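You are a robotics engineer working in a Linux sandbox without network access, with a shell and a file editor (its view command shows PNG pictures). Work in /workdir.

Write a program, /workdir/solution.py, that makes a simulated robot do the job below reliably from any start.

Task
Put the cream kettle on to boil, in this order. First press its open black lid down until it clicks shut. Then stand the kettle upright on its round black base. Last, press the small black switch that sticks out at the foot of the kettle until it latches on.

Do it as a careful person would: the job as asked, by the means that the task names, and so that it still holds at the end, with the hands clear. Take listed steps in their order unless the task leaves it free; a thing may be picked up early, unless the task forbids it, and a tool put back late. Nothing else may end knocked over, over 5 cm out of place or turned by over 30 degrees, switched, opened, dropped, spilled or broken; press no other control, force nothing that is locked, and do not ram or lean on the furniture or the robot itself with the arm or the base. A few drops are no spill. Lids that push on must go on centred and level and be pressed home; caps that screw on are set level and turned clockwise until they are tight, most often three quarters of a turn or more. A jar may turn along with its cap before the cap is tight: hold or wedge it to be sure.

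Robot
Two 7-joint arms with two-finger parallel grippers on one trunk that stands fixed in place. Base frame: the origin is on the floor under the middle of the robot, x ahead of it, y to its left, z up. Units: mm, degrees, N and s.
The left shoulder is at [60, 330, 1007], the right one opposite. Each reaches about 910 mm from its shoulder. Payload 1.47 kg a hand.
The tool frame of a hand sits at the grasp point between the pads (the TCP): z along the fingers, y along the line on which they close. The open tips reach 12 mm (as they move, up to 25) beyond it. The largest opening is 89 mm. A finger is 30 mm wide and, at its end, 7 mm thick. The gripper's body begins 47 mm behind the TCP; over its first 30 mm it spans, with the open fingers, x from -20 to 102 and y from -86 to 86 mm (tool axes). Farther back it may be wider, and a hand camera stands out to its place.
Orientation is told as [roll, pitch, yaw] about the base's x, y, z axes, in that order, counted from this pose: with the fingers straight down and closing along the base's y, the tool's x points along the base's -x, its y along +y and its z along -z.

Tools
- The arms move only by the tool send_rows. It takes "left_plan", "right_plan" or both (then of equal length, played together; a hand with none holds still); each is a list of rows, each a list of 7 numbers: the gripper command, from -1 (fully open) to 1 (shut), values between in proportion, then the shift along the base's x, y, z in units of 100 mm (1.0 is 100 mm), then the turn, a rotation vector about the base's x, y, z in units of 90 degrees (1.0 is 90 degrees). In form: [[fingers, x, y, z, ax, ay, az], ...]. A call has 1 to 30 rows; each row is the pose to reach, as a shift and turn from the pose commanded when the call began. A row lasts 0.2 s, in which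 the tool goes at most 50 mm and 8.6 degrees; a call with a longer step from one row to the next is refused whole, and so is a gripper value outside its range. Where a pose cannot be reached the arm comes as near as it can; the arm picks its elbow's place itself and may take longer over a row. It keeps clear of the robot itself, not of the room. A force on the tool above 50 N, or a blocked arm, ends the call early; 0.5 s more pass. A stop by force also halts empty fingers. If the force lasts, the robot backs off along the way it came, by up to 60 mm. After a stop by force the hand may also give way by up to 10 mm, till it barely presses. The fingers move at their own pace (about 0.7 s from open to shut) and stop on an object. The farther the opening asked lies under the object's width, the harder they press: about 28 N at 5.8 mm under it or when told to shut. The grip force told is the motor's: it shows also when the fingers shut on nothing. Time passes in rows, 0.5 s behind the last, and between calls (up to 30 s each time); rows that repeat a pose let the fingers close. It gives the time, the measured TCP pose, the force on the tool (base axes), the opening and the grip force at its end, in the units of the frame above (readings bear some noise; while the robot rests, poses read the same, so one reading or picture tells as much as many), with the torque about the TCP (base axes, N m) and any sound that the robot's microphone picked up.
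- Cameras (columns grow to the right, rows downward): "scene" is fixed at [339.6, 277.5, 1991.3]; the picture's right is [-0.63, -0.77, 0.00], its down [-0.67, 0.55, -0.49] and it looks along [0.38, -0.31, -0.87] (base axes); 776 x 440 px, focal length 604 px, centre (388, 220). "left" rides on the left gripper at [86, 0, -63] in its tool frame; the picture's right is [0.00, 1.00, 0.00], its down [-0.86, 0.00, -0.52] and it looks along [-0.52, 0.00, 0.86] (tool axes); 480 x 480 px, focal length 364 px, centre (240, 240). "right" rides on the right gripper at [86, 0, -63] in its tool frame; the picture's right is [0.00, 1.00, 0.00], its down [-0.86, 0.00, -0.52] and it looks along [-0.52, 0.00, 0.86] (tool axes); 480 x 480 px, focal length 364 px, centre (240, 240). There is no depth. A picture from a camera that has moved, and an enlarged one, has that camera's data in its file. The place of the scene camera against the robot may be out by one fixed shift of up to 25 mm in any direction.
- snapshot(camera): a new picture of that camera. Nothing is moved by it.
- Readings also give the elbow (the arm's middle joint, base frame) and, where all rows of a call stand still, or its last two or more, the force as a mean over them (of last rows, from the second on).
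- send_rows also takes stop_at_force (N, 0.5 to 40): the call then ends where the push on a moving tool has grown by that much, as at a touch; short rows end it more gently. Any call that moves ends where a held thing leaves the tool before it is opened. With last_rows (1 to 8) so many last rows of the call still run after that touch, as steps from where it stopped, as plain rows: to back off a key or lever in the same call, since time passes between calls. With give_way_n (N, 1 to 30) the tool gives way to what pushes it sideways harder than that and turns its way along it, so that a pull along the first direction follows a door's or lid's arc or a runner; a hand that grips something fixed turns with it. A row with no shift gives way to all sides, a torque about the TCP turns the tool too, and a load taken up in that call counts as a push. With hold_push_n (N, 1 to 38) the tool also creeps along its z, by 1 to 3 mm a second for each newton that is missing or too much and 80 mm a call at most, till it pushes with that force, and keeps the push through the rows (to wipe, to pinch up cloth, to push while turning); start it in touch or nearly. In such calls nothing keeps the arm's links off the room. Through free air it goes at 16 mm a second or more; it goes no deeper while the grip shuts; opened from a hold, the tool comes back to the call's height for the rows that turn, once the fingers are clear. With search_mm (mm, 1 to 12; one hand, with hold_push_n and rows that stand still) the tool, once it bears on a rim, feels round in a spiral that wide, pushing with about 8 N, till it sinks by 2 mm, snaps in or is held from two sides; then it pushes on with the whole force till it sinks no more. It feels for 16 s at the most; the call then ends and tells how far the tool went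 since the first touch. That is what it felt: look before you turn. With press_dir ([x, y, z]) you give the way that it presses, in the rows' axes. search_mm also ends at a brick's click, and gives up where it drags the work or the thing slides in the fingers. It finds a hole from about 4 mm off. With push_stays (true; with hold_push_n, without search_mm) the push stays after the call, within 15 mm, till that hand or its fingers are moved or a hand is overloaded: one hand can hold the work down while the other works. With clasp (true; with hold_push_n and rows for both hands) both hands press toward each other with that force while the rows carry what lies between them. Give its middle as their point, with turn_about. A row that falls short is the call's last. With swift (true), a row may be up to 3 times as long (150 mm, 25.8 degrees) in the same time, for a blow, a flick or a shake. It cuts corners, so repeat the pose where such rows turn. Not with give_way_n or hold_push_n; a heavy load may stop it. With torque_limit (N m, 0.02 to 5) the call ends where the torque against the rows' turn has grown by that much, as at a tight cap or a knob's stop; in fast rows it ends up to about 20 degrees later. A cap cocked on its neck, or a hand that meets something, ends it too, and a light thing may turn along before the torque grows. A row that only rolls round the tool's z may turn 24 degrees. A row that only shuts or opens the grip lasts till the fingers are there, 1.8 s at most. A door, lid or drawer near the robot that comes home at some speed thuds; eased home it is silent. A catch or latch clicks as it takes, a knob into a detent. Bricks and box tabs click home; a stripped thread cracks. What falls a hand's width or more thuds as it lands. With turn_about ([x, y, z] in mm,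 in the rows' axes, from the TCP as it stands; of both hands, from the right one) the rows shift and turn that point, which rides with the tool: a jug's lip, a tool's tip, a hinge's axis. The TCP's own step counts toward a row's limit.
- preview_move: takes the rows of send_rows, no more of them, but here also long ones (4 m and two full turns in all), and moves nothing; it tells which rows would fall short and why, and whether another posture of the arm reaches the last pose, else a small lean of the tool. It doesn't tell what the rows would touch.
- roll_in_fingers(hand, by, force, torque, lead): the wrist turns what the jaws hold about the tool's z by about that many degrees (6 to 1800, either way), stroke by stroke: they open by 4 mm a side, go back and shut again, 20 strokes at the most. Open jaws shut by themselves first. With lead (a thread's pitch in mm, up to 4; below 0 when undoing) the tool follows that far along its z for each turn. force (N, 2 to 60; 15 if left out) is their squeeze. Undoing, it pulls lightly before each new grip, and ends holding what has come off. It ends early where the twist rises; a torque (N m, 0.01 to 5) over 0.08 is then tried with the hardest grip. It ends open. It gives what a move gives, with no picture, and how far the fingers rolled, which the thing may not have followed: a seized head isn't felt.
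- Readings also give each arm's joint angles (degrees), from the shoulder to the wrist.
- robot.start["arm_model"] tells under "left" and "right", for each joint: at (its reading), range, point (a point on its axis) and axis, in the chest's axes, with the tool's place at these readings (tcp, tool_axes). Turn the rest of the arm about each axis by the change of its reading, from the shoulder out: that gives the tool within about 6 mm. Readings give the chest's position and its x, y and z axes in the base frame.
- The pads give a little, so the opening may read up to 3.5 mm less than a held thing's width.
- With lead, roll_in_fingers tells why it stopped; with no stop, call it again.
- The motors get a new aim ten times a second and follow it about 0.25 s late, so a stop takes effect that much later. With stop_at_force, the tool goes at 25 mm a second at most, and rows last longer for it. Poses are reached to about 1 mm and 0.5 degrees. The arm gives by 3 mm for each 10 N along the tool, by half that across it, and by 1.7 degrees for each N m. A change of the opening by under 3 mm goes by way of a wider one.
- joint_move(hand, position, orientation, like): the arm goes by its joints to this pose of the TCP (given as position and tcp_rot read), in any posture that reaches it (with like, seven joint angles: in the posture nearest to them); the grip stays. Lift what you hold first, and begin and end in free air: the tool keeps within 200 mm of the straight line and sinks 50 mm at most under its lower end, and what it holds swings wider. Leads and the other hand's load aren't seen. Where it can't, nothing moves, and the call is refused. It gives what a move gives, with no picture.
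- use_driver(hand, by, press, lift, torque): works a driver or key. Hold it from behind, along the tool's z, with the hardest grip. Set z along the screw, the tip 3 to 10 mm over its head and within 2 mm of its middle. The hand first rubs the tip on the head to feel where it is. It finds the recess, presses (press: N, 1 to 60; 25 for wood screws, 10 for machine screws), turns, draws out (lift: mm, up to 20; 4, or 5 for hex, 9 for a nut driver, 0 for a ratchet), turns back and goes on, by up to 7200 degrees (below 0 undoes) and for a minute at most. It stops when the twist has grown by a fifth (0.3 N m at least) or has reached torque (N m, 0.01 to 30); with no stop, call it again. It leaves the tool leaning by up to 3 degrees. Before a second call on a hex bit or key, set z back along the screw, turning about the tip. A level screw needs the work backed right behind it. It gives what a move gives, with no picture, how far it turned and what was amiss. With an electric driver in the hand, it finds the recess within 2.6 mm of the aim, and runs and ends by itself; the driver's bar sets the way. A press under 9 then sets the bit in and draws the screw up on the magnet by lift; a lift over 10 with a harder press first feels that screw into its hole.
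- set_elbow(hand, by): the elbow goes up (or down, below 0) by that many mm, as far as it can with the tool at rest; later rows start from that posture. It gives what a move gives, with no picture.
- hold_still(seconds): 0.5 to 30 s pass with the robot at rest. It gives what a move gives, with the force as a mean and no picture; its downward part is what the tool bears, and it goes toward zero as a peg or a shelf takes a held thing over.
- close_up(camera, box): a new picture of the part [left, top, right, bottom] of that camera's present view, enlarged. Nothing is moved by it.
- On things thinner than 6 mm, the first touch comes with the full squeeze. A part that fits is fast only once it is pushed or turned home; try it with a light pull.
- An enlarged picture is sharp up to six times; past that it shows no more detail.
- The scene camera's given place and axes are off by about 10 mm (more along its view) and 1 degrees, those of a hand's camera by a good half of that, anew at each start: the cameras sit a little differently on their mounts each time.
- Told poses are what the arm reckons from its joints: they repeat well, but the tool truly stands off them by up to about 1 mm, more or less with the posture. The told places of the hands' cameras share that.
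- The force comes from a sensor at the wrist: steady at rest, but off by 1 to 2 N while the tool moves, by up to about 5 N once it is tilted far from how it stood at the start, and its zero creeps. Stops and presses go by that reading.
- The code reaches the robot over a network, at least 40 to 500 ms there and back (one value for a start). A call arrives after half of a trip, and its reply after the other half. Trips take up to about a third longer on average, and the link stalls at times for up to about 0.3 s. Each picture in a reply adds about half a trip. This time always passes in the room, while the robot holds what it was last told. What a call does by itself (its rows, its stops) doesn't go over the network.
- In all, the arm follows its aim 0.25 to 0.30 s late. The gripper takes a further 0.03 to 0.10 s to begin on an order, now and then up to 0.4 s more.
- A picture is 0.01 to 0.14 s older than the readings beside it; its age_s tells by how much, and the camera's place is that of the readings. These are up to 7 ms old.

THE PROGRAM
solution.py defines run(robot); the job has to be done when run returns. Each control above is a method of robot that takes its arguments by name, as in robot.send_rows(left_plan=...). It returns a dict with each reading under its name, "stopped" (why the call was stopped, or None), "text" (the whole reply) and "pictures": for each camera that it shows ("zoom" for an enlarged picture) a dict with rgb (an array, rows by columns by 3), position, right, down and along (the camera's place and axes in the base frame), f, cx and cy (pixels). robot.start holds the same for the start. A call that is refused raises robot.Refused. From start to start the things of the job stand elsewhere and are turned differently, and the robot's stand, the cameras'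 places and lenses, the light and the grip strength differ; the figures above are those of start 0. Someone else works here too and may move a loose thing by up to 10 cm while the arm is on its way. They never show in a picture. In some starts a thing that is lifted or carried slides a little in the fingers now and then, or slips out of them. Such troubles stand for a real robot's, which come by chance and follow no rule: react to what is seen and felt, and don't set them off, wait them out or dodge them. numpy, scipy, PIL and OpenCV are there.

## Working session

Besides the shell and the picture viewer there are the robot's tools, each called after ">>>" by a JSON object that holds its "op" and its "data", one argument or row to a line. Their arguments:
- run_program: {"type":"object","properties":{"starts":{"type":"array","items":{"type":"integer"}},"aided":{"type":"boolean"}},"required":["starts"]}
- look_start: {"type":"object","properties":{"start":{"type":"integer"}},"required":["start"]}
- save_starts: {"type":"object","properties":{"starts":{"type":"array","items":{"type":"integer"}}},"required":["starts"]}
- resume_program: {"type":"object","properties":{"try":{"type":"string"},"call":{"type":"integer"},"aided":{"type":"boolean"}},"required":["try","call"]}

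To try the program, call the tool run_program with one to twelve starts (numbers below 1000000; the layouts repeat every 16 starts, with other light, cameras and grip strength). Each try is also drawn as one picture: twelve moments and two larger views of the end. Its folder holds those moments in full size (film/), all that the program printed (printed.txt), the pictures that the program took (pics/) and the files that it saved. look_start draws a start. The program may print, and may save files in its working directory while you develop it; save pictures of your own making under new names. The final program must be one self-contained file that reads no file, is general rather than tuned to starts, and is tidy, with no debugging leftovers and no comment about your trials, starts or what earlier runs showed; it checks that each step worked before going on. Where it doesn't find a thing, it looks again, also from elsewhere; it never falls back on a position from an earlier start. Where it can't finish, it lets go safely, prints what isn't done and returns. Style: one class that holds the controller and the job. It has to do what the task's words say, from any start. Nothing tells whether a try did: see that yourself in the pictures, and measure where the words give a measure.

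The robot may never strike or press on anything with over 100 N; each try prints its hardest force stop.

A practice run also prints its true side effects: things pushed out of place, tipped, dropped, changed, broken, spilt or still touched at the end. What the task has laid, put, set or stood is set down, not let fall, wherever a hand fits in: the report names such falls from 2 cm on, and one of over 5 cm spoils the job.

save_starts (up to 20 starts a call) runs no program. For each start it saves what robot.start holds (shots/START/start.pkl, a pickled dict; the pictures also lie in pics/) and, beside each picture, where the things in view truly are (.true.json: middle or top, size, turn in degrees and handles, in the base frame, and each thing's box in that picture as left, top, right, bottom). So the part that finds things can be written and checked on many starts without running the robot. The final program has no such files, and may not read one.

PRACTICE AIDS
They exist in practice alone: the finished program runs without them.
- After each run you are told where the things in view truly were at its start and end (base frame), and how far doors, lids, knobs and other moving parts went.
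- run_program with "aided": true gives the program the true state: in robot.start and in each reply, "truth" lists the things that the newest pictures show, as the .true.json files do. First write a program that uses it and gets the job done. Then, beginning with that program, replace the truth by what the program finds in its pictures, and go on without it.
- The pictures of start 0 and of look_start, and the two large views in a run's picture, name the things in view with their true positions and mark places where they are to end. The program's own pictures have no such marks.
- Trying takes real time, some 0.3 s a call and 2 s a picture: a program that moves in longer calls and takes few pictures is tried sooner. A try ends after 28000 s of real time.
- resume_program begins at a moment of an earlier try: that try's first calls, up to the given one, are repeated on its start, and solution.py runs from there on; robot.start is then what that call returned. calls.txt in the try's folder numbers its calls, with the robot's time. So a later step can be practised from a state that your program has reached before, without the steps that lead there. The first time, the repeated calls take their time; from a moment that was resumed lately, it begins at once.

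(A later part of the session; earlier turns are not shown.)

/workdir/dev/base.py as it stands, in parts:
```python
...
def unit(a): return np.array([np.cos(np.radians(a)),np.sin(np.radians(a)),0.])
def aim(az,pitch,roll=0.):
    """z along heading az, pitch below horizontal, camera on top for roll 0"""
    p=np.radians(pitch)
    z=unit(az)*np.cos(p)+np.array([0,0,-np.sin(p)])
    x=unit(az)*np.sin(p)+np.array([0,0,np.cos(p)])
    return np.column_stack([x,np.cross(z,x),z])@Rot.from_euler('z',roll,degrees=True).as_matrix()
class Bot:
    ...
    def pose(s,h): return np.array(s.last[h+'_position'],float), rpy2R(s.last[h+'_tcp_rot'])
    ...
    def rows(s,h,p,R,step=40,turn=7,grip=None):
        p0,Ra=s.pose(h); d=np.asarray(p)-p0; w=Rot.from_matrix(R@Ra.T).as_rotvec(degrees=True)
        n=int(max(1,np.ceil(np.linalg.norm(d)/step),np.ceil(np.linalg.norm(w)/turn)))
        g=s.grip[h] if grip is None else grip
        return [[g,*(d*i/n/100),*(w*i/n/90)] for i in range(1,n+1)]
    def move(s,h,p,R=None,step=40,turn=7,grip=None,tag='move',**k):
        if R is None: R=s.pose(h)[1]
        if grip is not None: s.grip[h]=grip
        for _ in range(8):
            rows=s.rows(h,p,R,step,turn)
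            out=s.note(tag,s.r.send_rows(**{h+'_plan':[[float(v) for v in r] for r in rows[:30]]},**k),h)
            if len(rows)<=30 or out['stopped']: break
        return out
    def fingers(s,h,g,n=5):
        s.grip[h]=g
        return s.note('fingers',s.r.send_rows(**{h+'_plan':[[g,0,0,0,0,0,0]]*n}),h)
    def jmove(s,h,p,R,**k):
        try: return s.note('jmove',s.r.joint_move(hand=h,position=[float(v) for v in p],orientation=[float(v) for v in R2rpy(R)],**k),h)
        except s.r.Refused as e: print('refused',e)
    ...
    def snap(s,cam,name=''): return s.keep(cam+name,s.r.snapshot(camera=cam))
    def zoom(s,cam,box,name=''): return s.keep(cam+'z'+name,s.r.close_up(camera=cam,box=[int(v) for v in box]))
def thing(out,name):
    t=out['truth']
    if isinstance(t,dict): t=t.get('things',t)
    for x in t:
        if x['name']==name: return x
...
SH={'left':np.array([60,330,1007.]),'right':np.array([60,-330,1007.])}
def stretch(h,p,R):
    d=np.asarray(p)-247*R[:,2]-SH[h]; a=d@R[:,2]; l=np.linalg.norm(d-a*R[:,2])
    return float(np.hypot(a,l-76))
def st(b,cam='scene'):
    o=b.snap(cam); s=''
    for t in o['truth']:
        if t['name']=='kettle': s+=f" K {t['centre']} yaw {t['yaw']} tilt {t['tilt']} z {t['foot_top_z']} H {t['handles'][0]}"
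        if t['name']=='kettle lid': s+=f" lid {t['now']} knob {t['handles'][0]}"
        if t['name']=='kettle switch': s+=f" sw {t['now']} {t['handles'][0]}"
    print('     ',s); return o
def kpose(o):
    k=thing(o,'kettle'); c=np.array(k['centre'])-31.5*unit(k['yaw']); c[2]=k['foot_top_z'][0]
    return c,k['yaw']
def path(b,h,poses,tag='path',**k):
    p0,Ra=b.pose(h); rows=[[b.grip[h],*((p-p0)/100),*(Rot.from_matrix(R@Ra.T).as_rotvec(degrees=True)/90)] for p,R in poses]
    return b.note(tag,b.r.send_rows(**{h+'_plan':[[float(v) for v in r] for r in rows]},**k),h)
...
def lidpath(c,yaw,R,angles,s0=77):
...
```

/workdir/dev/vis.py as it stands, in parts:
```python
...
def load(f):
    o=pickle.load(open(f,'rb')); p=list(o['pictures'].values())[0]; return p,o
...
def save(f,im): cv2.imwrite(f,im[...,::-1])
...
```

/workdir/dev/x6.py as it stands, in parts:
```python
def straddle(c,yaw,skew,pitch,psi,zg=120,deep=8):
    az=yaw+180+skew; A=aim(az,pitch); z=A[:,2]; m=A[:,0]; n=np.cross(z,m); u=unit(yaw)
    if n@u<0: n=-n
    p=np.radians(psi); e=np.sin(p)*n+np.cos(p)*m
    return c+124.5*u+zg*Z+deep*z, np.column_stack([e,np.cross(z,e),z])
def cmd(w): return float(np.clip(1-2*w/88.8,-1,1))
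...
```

View /workdir/pics/a.png

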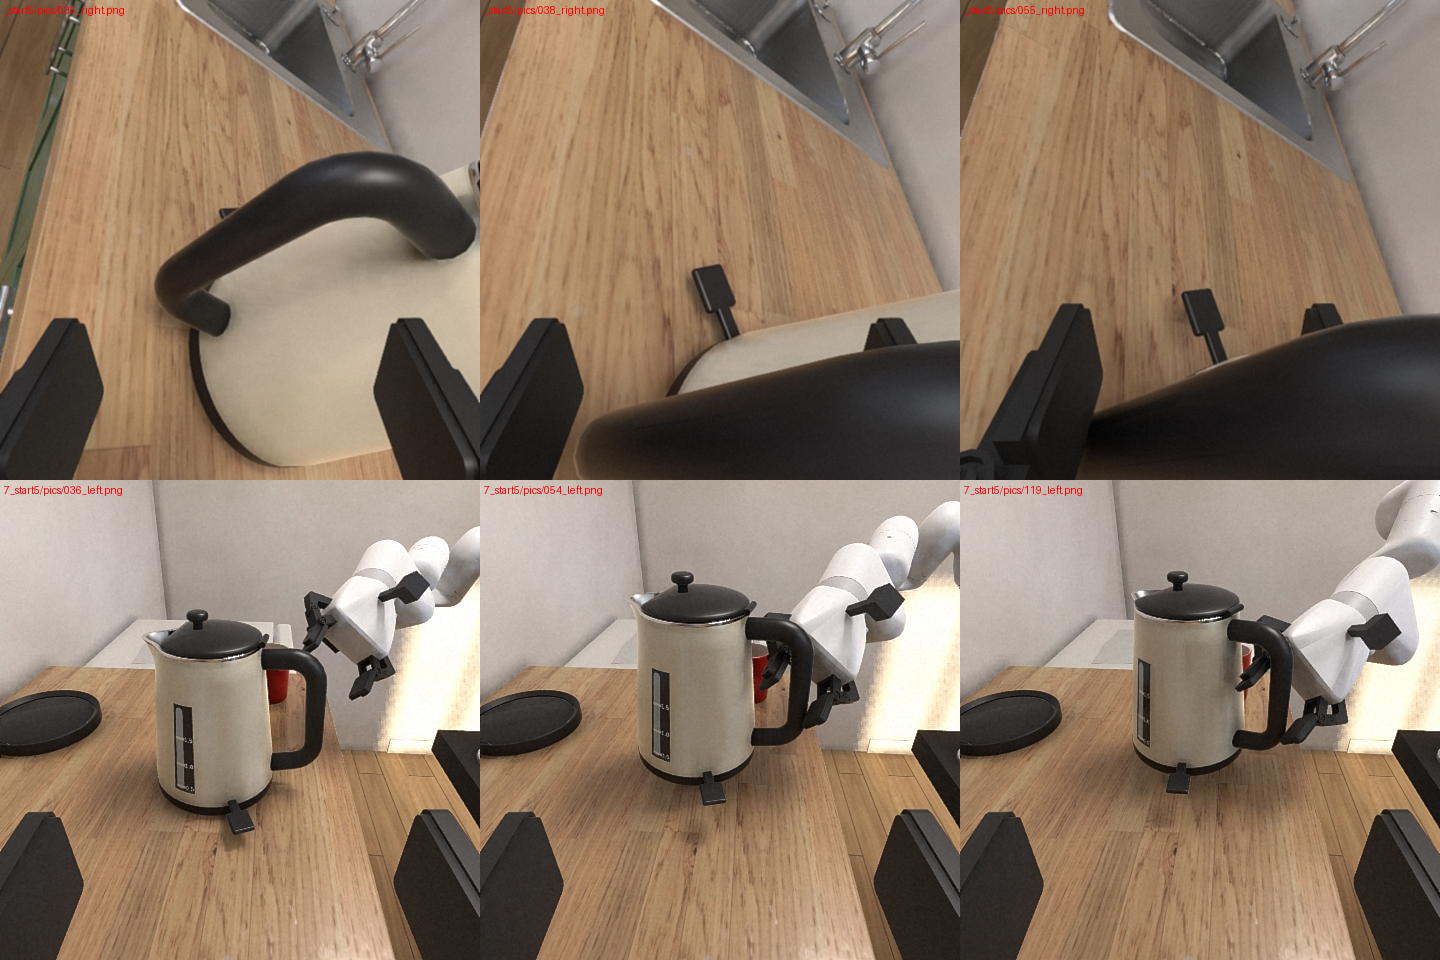

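```bash
cd /workdir; sed -n '1,/^def run/p' dev/x6.py | head -n -1 >> dev/base.py; cat >> dev/base.py <<'E'
def lookat(cam,target):
    """tool pose that puts the camera at cam looking at target, camera on top"""
    d=np.asarray(target,float)-cam; az=np.degrees(np.arctan2(d[1],d[0])); el=np.degrees(np.arctan2(-d[2],np.hypot(d[0],d[1])))
    R=aim(az,el-31.1); return np.asarray(cam,float)-R@[86,0,-63],R
def zoom_on(b,cam,P,rad,name=''):
    o=b.snap(cam,name); c=o['pictures'][cam]; d=np.asarray(P)-c['position']; z=d@c['along']
    x=c['cx']+c['f']*(d@c['right'])/z; y=c['cy']+c['f']*(d@c['down'])/z; r=c['f']*rad/z; H,W=c['rgb'].shape[:2]
    try: return b.zoom(cam,[max(0,x-r),max(0,y-r),min(W,x+r),min(H,y+r)],name)
    except b.r.Refused as e: print(e)
E
cat > dev/x7.py <<'E'
def rz(d): return Rot.from_euler('z',d,degrees=True).as_matrix()
def run(robot):
    b=Bot(robot)
    c,yaw=kpose(robot.start); u=unit(yaw); B=np.array(thing(robot.start,'kettle base')['top'])
    zoom_on(b,'scene',c+120*Z,200); zoom_on(b,'scene',B,130)
    b.jmove('right',*lookat(np.array([420,-200,1330.]),c+130*Z)); b.snap('right')
    h='left'; b.fingers(h,1); R=aim(-5,30)
    P=lidpath(c,yaw,R,[82,76,70,64,55,45,30,15]); p0=P[0][0]+15*P[0][1]
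    b.jmove(h,p0+[-180,0,60],R); b.snap(h); b.snap('right'); b.move(h,p0,R,step=25); b.snap('right')
    path(b,h,[(p,R) for p,_ in P]); pe=lidpath(c,yaw,R,[0])[0][0]
    b.move(h,pe-8*Z,R,step=3,stop_at_force=8); b.move(h,pe+60*Z,R); b.move(h,pe+[-180,100,100],R,grip=-1); o=st(b,'right'); b.snap(h)
    zoom_on(b,'scene',c+120*Z,200)
    h='right'
    for cam in ([760,-200,1180],[700,-150,1300]):
        b.move(h,*lookat(np.array(cam,float),B)); zoom_on(b,h,B,110)
    b.move(h,*lookat(np.array([500,-120,1250.]),c+110*Z)); b.snap(h)
    b.move('left',*lookat(np.array([700,330,1260.]),B+80*Z)); zoom_on(b,'left',B,120)
    g,R=straddle(c,yaw,-70,20,45,zg=128); z=R[:,2]; w=62.5+3
    print('stretch',stretch(h,g,R))
    b.move(h,g-110*z+60*Z,R,grip=cmd(86)); b.move(h,g-90*z,R); b.snap(h)
    b.move(h,g,R,step=5,stop_at_force=6); b.snap(h); g=b.pose(h)[0]
    b.fingers(h,cmd(w-6)); st(b)
    b.move(h,g+15*Z,R,step=5); st(b); b.move(h,g+45*Z,R,step=10); o=st(b); c2,yaw2=kpose(o)
    d=B-SH[h]; line=np.degrees(np.arctan2(d[1],d[0])); az=yaw+180-70
    Q=rz(line-20-az); tgt=B+Q@(g-c)+25*Z; print('stretch',stretch(h,tgt,Q@R),tgt)
    print(robot.preview_move(right_plan=b.rows(h,tgt,Q@R,step=25))['text'])
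    b.move(h,tgt,Q@R,step=20,turn=4); print(b.last['right_joint angles'],b.last['right_elbow'])
    o=st(b); zoom_on(b,'left',B+90*Z,170); zoom_on(b,'scene',B+90*Z,170); b.snap(h)
E
cat dev/base.py dev/x7.py > solution.py
```

```text
(no output)
```

>>> {"op": "run_program", "data": {
  "starts": [13],
  "aided": true
}}

```text
start 13: the program ran to its end; ended at 52 s after 50 calls; force stops 0; side effects: none; picture: runs/008_start13/film.png
truly, at the start (base frame, mm): kettle lid middle [618.0, 100.0, 1166.0], turned to 81.8 degrees (shut 0.0, open 82.0); kettle middle [622.0, 121.0, 1008.0], turned -102.0 degrees; kettle base top [978.0, -49.0, 927.0], turned 89.0 degrees; kettle switch middle [522.0, 118.0, 932.0], turned to 0.0 degrees (shut 0.0, open 14.0)
truly, at the end (base frame, mm): kettle lid middle [713.0, 68.0, 1109.0], turned to -0.0 degrees (shut 0.0, open 82.0); kettle middle [732.0, 47.0, 1008.0], turned -47.0 degrees; kettle base top [978.0, -49.0, 927.0], turned 89.0 degrees; kettle switch middle [678.0, -37.0, 932.0], turned to 0.0 degrees (shut 0.0, open 14.0); kettle base cord middle [974.0, -1.0, 955.0]; kettle base middle [978.0, -49.0, 921.0], turned 89.0 degrees; mug middle [600.0, -220.0, 957.0], turned 70.0 degrees; top sink unit drawer middle [725.0, -29.0, 778.0], slid to 0.0 (shut 0.0, open 475.0); kettle plug middle [1088.0, 110.0, 1060.0], turned -90.0 degrees
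truly, parts that move: kettle lid turns from 0 (shut) to 82 (open) degrees: 81.8 at the start, -0 to 81.8 on the way, -0 at the end; kettle switch turns from 0 (shut) to 14 (open) degrees: 0 at the start, 0 to 0 on the way, 0 at the end; top sink unit drawer slides from 0 (shut) to 475 (open) mm: 0 at the start, 0 to 0 on the way, 0 at the end
1, -0.5, -0.2] T [0.04, -0.02, 0.06] w 88.7 []
       lid -0.0 knob [631.0, 164.0, 1132.0] K [622.0, 121.0, 1008.0] yaw -102.0 tilt 0 z [910.0, 1106.0] H [602.0, 30.0, 1023.0] sw 0.0 [517.0, 116.0, 936.0]
move t 25.5 [795.4, -175.3, 1082.6] [0.3, 77.5, -144.8] F [2.8, -0.6, -1.1] T [0.16, -0.01, 0.33] w 88.7 []
move t 27.5 [726.9, -140.2, 1197.2] [0.0, 69.3, -160.3] F [2.5, -0.9, -2.3] T [0.2, -0.11, 0.28] w 88.7 []
move t 29.9 [522.4, -72.0, 1158.4] [2.1, 83.8, -113.6] F [2.7, 0.6, -1.1] T [0.14, 0.02, 0.31] w 88.7 []
move t 32.5 [740.3, 275.6, 1178.0] [-174.9, 87.2, -48.8] F [0.2, -0.1, 0.6] T [0.05, 0.05, 0.0] w 88.7 []
stretch 417.06980256404063
move t 36.1 [507.9, 16.6, 1131.6] [-62.9, 41.9, 116.7] F [1.8, -1.7, -2.7] T [0.19, -0.21, 0.3] w 86.0 []
move t 37.3 [526.9, 18.8, 1066.5] [-62.8, 41.3, 116.8] F [1.9, -1.6, -1.3] T [0.16, -0.02, 0.29] w 86.0 []
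move t 41.8 [609.7, 31.8, 1035.5] [-62.6, 41.6, 116.9] F [2.0, -2.3, -2.2] T [0.19, -0.12, 0.37] w 86.0 []
fingers t 44.0 [609.2, 31.3, 1035.5] [-62.5, 41.7, 117.0] F [1.1, -3.8, -1.9] T [0.11, -0.05, 0.3] w 60.5 []
       lid -0.0 knob [637.0, 164.0, 1132.0] K [634.0, 120.0, 1008.0] yaw -93.0 tilt 0 z [910.0, 1106.0] H [629.0, 27.0, 1023.0] sw 0.0 [532.0, 99.0, 936.0]
move t 45.6 [610.5, 32.2, 1047.8] [-62.2, 41.8, 117.2] F [2.3, -0.4, -10.7] T [-0.03, 0.06, 0.49] w 59.2 []
       lid -0.0 knob [637.0, 165.0, 1133.0] K [635.0, 118.0, 1009.0] yaw -92.0 tilt 1 z [910.0, 1109.0] H [632.0, 25.0, 1026.0] sw 0.0 [534.0, 95.0, 938.0]
move t 47.2 [609.5, 31.5, 1082.0] [-62.7, 41.9, 117.1] F [2.0, -1.6, -10.4] T [-0.02, 0.09, 0.39] w 59.2 []
       lid -0.0 knob [627.0, 173.0, 1140.0] K [634.0, 102.0, 1029.0] yaw -88.0 tilt 13 z [906.0, 1152.0] H [637.0, 14.0, 1065.0] sw -0.0 [538.0, 55.0, 962.0]
stretch 643.225251754453 [ 936.63638815 -163.22408083 1077.5       ]
right hand would fall short: row 11, 12, 13, 14, 15, 16 (row 11: joint 3 at its end (1 is at the shoulder); short by 13.0 mm and 1.0 degrees; another posture of the arm reaches the last pose)
move t 51.1 [822.6, -95.5, 1080.0] [-63.8, 41.5, 109.3] F [2.1, -2.2, -2.5] T [0.17, -0.21, 0.35] w 59.8 ['right hand out of reach, approached as far as the arm can: row 14 (row 14: joint 3 at its end (1 is at the sho', 'heard: click']
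[-150.4, -60.6, 170.4, 24.9, 144.2, -34.0, -87.2] [308.2, -198.7, 1106.0]
       lid -0.0 knob [702.0, 79.0, 1132.0] K [732.0, 47.0, 1008.0] yaw -47.0 tilt 0 z [910.0, 1106.0] H [796.0, -21.0, 1023.0] sw 0.0 [677.0, -42.0, 936.0]
```

```bash
cd /workdir; cat $(ls -d runs/* | tail -1)/printed.txt | cut -c1-220 | sed 's/ H .*//;s/lid.*K /K /' | head -n -12
```

```text
jmove t 3.4 [449.3, -152.1, 1239.5] [-0.4, 85.6, -120.9] F [4.2, -0.6, -1.3] T [0.19, 0.0, 0.51] w 88.7 []
fingers t 6.0 [256.9, 190.9, 1331.9] [0.0, 0.0, -0.1] F [0.0, -0.2, 0.4] T [0.01, 0.0, 0.0] w 0.0 []
jmove t 10.9 [410.1, 53.4, 1262.4] [-0.6, 60.1, 174.7] F [-0.2, -0.2, 0.1] T [0.01, 0.01, 0.04] w 0.0 []
move t 13.6 [589.8, 54.6, 1202.3] [0.7, 60.0, 175.4] F [0.0, -0.8, 0.5] T [0.07, 0.08, 0.1] w 0.0 []
path t 16.0 [612.0, 154.8, 1182.1] [0.1, 59.7, 175.2] F [-0.1, -0.3, 0.5] T [0.03, 0.06, 0.05] w 0.0 ['heard: click']
move t 19.1 [613.8, 165.3, 1161.5] [-0.5, 60.5, 174.3] F [-0.3, -0.7, 1.3] T [0.02, 0.01, 0.05] w 0.0 ['stopped in row 11 (left hand): the force on the tool changed by as much as was asked; the commanded pose now l']
move t 20.3 [614.6, 168.2, 1221.0] [0.5, 59.8, 175.6] F [0.4, -0.5, 0.0] T [0.04, 0.04, 0.05] w 0.0 []
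move t 22.1 [434.8, 269.1, 1260.0] [-0.2, 59.8, 174.9] F [-0.1, -0.5, -0.2] T [0.04, -0.02, 0.06] w 88.7 []
       K [622.0, 121.0, 1008.0] yaw -102.0 tilt 0 z [910.0, 1106.0]
move t 25.5 [795.4, -175.3, 1082.6] [0.3, 77.5, -144.8] F [2.8, -0.6, -1.1] T [0.16, -0.01, 0.33] w 88.7 []
move t 27.5 [726.9, -140.2, 1197.2] [0.0, 69.3, -160.3] F [2.5, -0.9, -2.3] T [0.2, -0.11, 0.28] w 88.7 []
move t 29.9 [522.4, -72.0, 1158.4] [2.1, 83.8, -113.6] F [2.7, 0.6, -1.1] T [0.14, 0.02, 0.31] w 88.7 []
move t 32.5 [740.3, 275.6, 1178.0] [-174.9, 87.2, -48.8] F [0.2, -0.1, 0.6] T [0.05, 0.05, 0.0] w 88.7 []
stretch 417.06980256404063
move t 36.1 [507.9, 16.6, 1131.6] [-62.9, 41.9, 116.7] F [1.8, -1.7, -2.7] T [0.19, -0.21, 0.3] w 86.0 []
move t 37.3 [526.9, 18.8, 1066.5] [-62.8, 41.3, 116.8] F [1.9, -1.6, -1.3] T [0.16, -0.02, 0.29] w 86.0 []
```

```bash
cd /workdir; ls runs/008_start13/*.pkl | xargs -n1 basename | tr '\n' ' '; cd dev; python3 - <<'E'
from vis import *
fs=sorted(glob.glob('../runs/008_start13/k_*.pkl'))
ims=[]
for f in fs:
    p,o=load(f)
    if '_right' in f: print(f[-18:],o['reading']['time'],o['reading']['right_joint angles'])
sel=[f for f in fs if '_right' in f]
ims=[load(f)[0]['rgb'] for f in sel][-6:]
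save('../pics/a.png',np.vstack([np.hstack(ims[:3]),np.hstack(ims[3:])]))
E
```

```text
k_00_scene.pkl k_01_scenez.pkl k_02_scene.pkl k_03_scenez.pkl k_04_right.pkl k_05_left.pkl k_06_right.pkl k_07_right.pkl k_08_right.pkl k_09_left.pkl k_10_scene.pkl k_11_scenez.pkl k_12_right.pkl k_13_rightz.pkl k_14_right.pkl k_15_rightz.pkl k_16_right.pkl k_17_left.pkl k_18_leftz.pkl k_19_right.pkl k_20_right.pkl k_21_scene.pkl k_22_scene.pkl k_23_scene.pkl k_24_scene.pkl k_25_left.pkl k_26_leftz.pkl k_27_scene.pkl k_28_scenez.pkl k_29_right.pkl t13/k_04_right.pkl 3.4 [8.5, -40.6, -4.4, 141.8, 89.9, 53.7, -100.7]
t13/k_06_right.pkl 10.9 [8.4, -41.1, -4.1, 142.1, 90.2, 53.2, -100.6]
t13/k_07_right.pkl 13.6 [8.4, -41.1, -4.1, 142.1, 90.2, 53.2, -100.6]
t13/k_08_right.pkl 22.1 [8.5, -41.0, -4.1, 142.1, 90.2, 53.2, -100.6]
t13/k_12_right.pkl 25.5 [9.6, 24.8, -1.6, 90.7, 112.6, 28.6, -120.9]
13/k_13_rightz.pkl 25.5 [9.6, 24.8, -1.6, 90.7, 112.6, 28.6, -120.9]
t13/k_14_right.pkl 27.5 [29.9, 8.8, -9.5, 102.2, 51.9, -0.2, -50.3]
13/k_15_rightz.pkl 27.5 [29.9, 8.8, -9.5, 102.2, 51.9, -0.2, -50.3]
t13/k_16_right.pkl 29.9 [22.3, -17.2, -7.9, 133.1, 101.8, 50.2, -119.1]
t13/k_19_right.pkl 37.3 [-59.3, -46.1, 90.8, 105.8, 176.5, -14.2, -80.7]
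t13/k_20_right.pkl 41.8 [-80.6, -48.5, 110.2, 94.5, 150.2, -11.2, -53.7]
t13/k_29_right.pkl 51.1 [-150.4, -60.6, 170.4, 24.9, 144.2, -34.0, -87.2]
```

View /workdir/pics/a.png

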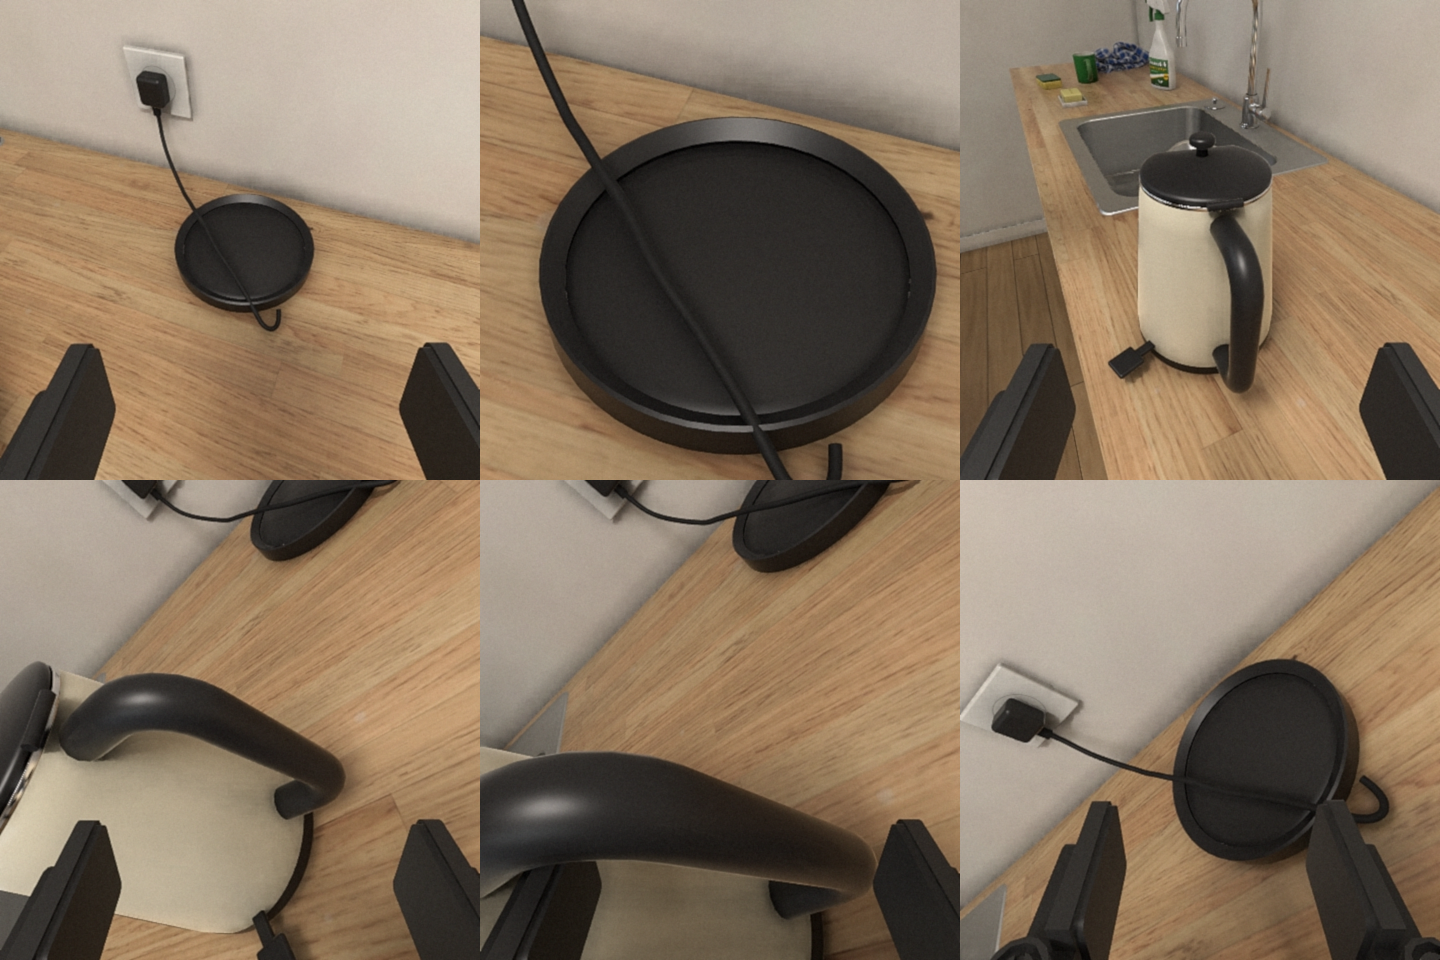

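View /workdir/runs/008_start13/film.png

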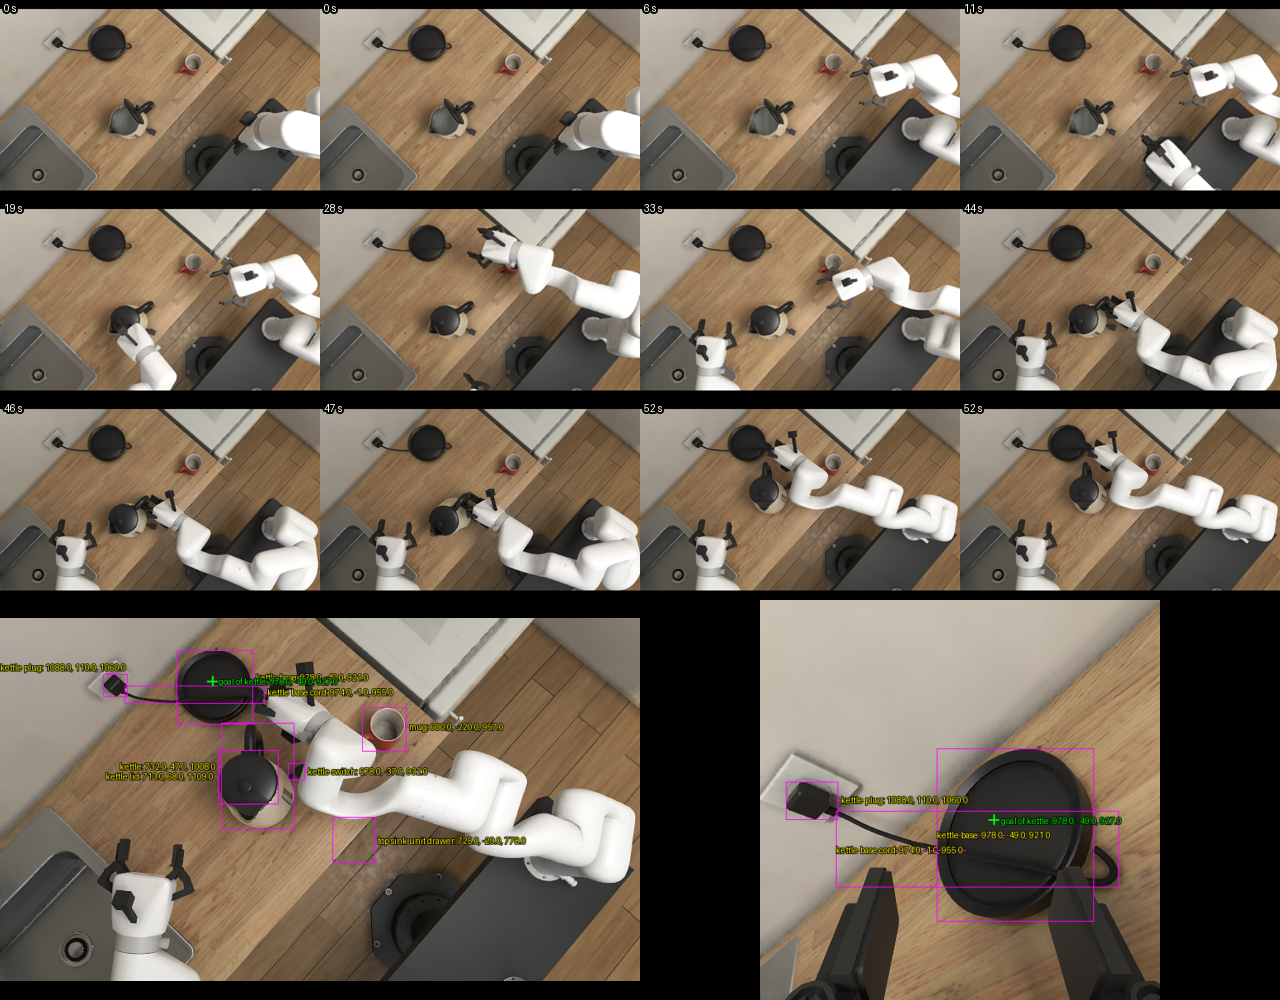

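```bash
cd /workdir; cat > dev/x8.py <<'E'
def run(robot):
    b=Bot(robot)
    c,yaw=kpose(robot.start); u=unit(yaw); B=np.array(thing(robot.start,'kettle base')['top'])
    P=np.array([560,-60,1400.])
    b.jmove('right',P,aim(0,0)); b.jmove('left',*lookat(np.array([480,280,1400.]),P-[80,0,0]))
    for w in (88.8,60,24,0):
        b.fingers('right',cmd(w)); zoom_on(b,'left',P-[70,0,0],130,'_side'); b.snap('right','_f'); 
    b.move('right',P,aim(0,0,-90))
    for w in (88.8,60,24,0):
        b.fingers('right',cmd(w)); zoom_on(b,'left',P-[70,0,0],130,'_front')
    b.fingers('right',-1)
    def views(tag,hand,cams):
        for cam in cams:
            b.move(hand,*lookat(np.array(cam,float),c+140*Z)); b.snap(hand,tag)
    b.move('right',[400,-250,1350],aim(30,20))
    L=([520,330,1400],[470,330,1250],[690,350,1180],[760,330,1400]); Rr=([420,-250,1400],[430,-200,1200],[600,-260,1130],[780,-200,1250],[720,-120,1450])
    views('_open','left',L); views('_open','right',Rr)
    b.move('right',[450,-250,1350],aim(30,20))
    h='left'; b.move(h,[480,250,1350],aim(-10,30),grip=1); R=aim(-10,30)
    Q=lidpath(c,yaw,R,[82,76,70,64,55,45,30,15]); p0=Q[0][0]+15*Q[0][1]
    b.move(h,p0+[0,0,70],R); b.move(h,p0,R,step=25)
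    path(b,h,[(p,R) for p,_ in Q]); b.move(h,b.pose(h)[0]+120*Z,grip=-1)
    views('_shut','left',L); views('_shut','right',Rr)
    zoom_on(b,'scene',c+120*Z,170,'_shut')
    for cam in ([740,-200,1130],[760,-330,1300]):
        b.move('right',*lookat(np.array(cam,float),B)); zoom_on(b,'right',B,110,'_base')
E
cat dev/base.py dev/x8.py > solution.py
```

```text
(no output)
```

>>> {"op": "run_program", "data": {
  "starts": [12],
  "aided": true
}}

```text
start 12: the program ran to its end; ended at 104 s after 83 calls; force stops 2, the hardest at 50 N; side effects: mug was pushed out of place; picture: runs/009_start12/film.png
truly, at the start (base frame, mm): kettle lid middle [656.0, 15.0, 1166.0], turned to 81.8 degrees (shut 0.0, open 82.0); kettle middle [648.0, 35.0, 1008.0], turned -68.0 degrees; kettle base top [967.0, -202.0, 927.0], turned -165.0 degrees; kettle switch middle [567.0, -23.0, 932.0], turned to 0.0 degrees (shut 0.0, open 14.0)
truly, at the end (base frame, mm): kettle lid middle [638.0, 61.0, 1109.0], turned to -0.0 degrees (shut 0.0, open 82.0); kettle middle [648.0, 35.0, 1008.0], turned -68.0 degrees; kettle base top [967.0, -202.0, 927.0], turned -165.0 degrees; kettle switch middle [567.0, -23.0, 932.0], turned to 0.0 degrees (shut 0.0, open 14.0); mug middle [625.0, -327.0, 957.0], turned 129.0 degrees; kettle base middle [967.0, -202.0, 921.0], turned -165.0 degrees; tap spout middle [950.0, 600.0, 1182.0], turned to 0.0 degrees (shut 0.0, open 60.0); kettle base cord middle [1083.0, -121.0, 944.0]
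truly, parts that move: kettle lid turns from 0 (shut) to 82 (open) degrees: 81.8 at the start, -0 to 81.8 on the way, -0 at the end; kettle switch turns from 0 (shut) to 14 (open) degrees: 0 at the start, 0 to 0 on the way, 0 at the end; tap spout turns from 0 (shut) to 60 (open) degrees: 0 at the start, 0 to 0 on the way, 0 at the end; top sink unit drawer slides from 0 (shut) to 475 (open) mm: 0 at the start, 0 to 0 on the way, 0 at the end; second sink unit drawer slides from 0 (shut) to 475 (open) mm: 0 at the start, 0 to 0 on the way, 0 at the end
3, 153.3] F [1.2, 1.2, -2.9] T [0.4, 0.14, 0.26] w 89.0 ['the right forearm leant on something, up to 46 N', 'stopped in row 1 (right hand): the arm was blocked (forearm on something outside); the commanded pose is now t']
move t 65.4 [479.7, 250.7, 1350.1] [0.3, 59.9, 170.3] F [-0.8, -0.4, -1.6] T [0.01, -0.23, 0.07] w 0.0 []
move t 68.2 [660.2, -33.6, 1273.7] [0.0, 60.1, 169.9] F [-0.6, -0.3, -1.3] T [0.02, -0.18, 0.08] w 0.0 []
move t 69.6 [658.5, -33.0, 1204.0] [-0.1, 60.2, 169.9] F [-1.1, -0.3, 1.0] T [0.09, -0.08, 0.1] w 0.0 []
path t 72.0 [618.9, 68.9, 1179.4] [-0.2, 60.0, 169.7] F [-0.6, -0.5, -1.6] T [0.01, -0.2, 0.08] w 0.0 ['heard: click']
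move t 73.5 [619.1, 69.8, 1300.1] [-0.2, 59.8, 169.6] F [-0.6, -0.6, -1.3] T [0.03, -0.18, 0.08] w 89.0 []
move t 76.1 [532.1, 300.9, 1298.1] [-0.2, 70.8, 113.8] F [-2.8, 1.5, -3.3] T [-0.49, -0.25, 0.24] w 89.0 []
move t 78.1 [502.2, 278.9, 1162.5] [7.2, 88.7, 129.1] F [-3.4, 1.5, -3.6] T [-0.44, -0.25, 0.28] w 89.0 []
move t 80.8 [675.8, 277.6, 1103.6] [-176.2, 83.4, -97.2] F [-4.8, 1.8, -2.7] T [-0.38, 0.18, 0.72] w 89.0 []
move t 82.4 [685.4, 281.7, 1129.4] [-176.6, 86.9, -99.1] F [-4.8, 2.1, -3.4] T [-0.44, 0.17, 0.72] w 89.0 ['left hand out of reach, approached as far as the arm can: row 1 (row 1: the arm is stretched; short by 6.0 mm ']
move t 85.9 [445.6, -213.2, 1303.1] [-0.1, 78.5, -124.5] F [-2.2, 2.7, -1.7] T [0.1, -0.19, -0.46] w 89.0 []
move t 88.5 [474.7, -142.7, 1122.2] [-179.6, 83.1, 52.4] F [-2.5, 3.1, -1.4] T [0.19, -0.07, -0.54] w 89.0 []
move t 90.7 [575.5, -165.2, 1080.2] [-178.7, 75.5, 76.9] F [-0.9, 2.6, -2.6] T [0.41, -0.05, -0.19] w 89.0 ['the right forearm leant on something, up to 31 N', 'stopped in row 5 (right hand): the force on the tool passed its limit at 50 N (the readings are from after the']
move t 92.1 [579.3, -164.4, 1081.2] [-177.3, 75.8, 79.1] F [-1.1, 2.5, -2.5] T [0.42, -0.04, -0.2] w 89.0 ['the right forearm leant on something, up to 32 N', 'stopped in row 2 (right hand): the arm was blocked; the commanded pose is now the measured one']
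move t 94.8 [666.3, -130.2, 1250.8] [13.0, 74.2, -66.0] F [0.2, 0.6, -2.6] T [0.34, 0.09, 0.08] w 89.0 ['right hand out of reach, approached as far as the arm can: row 6 (row 6: the arm is stretched; short by 7.0 mm']
move t 100.2 [786.9, -201.8, 1033.3] [0.0, 79.3, 179.5] F [-3.5, 5.1, 0.4] T [-0.16, -0.03, -0.73] w 89.0 []
move t 103.2 [776.1, -319.3, 1194.9] [-0.4, 64.1, -149.2] F [-3.1, 2.8, -0.6] T [-0.17, -0.26, -0.53] w 89.0 []
```

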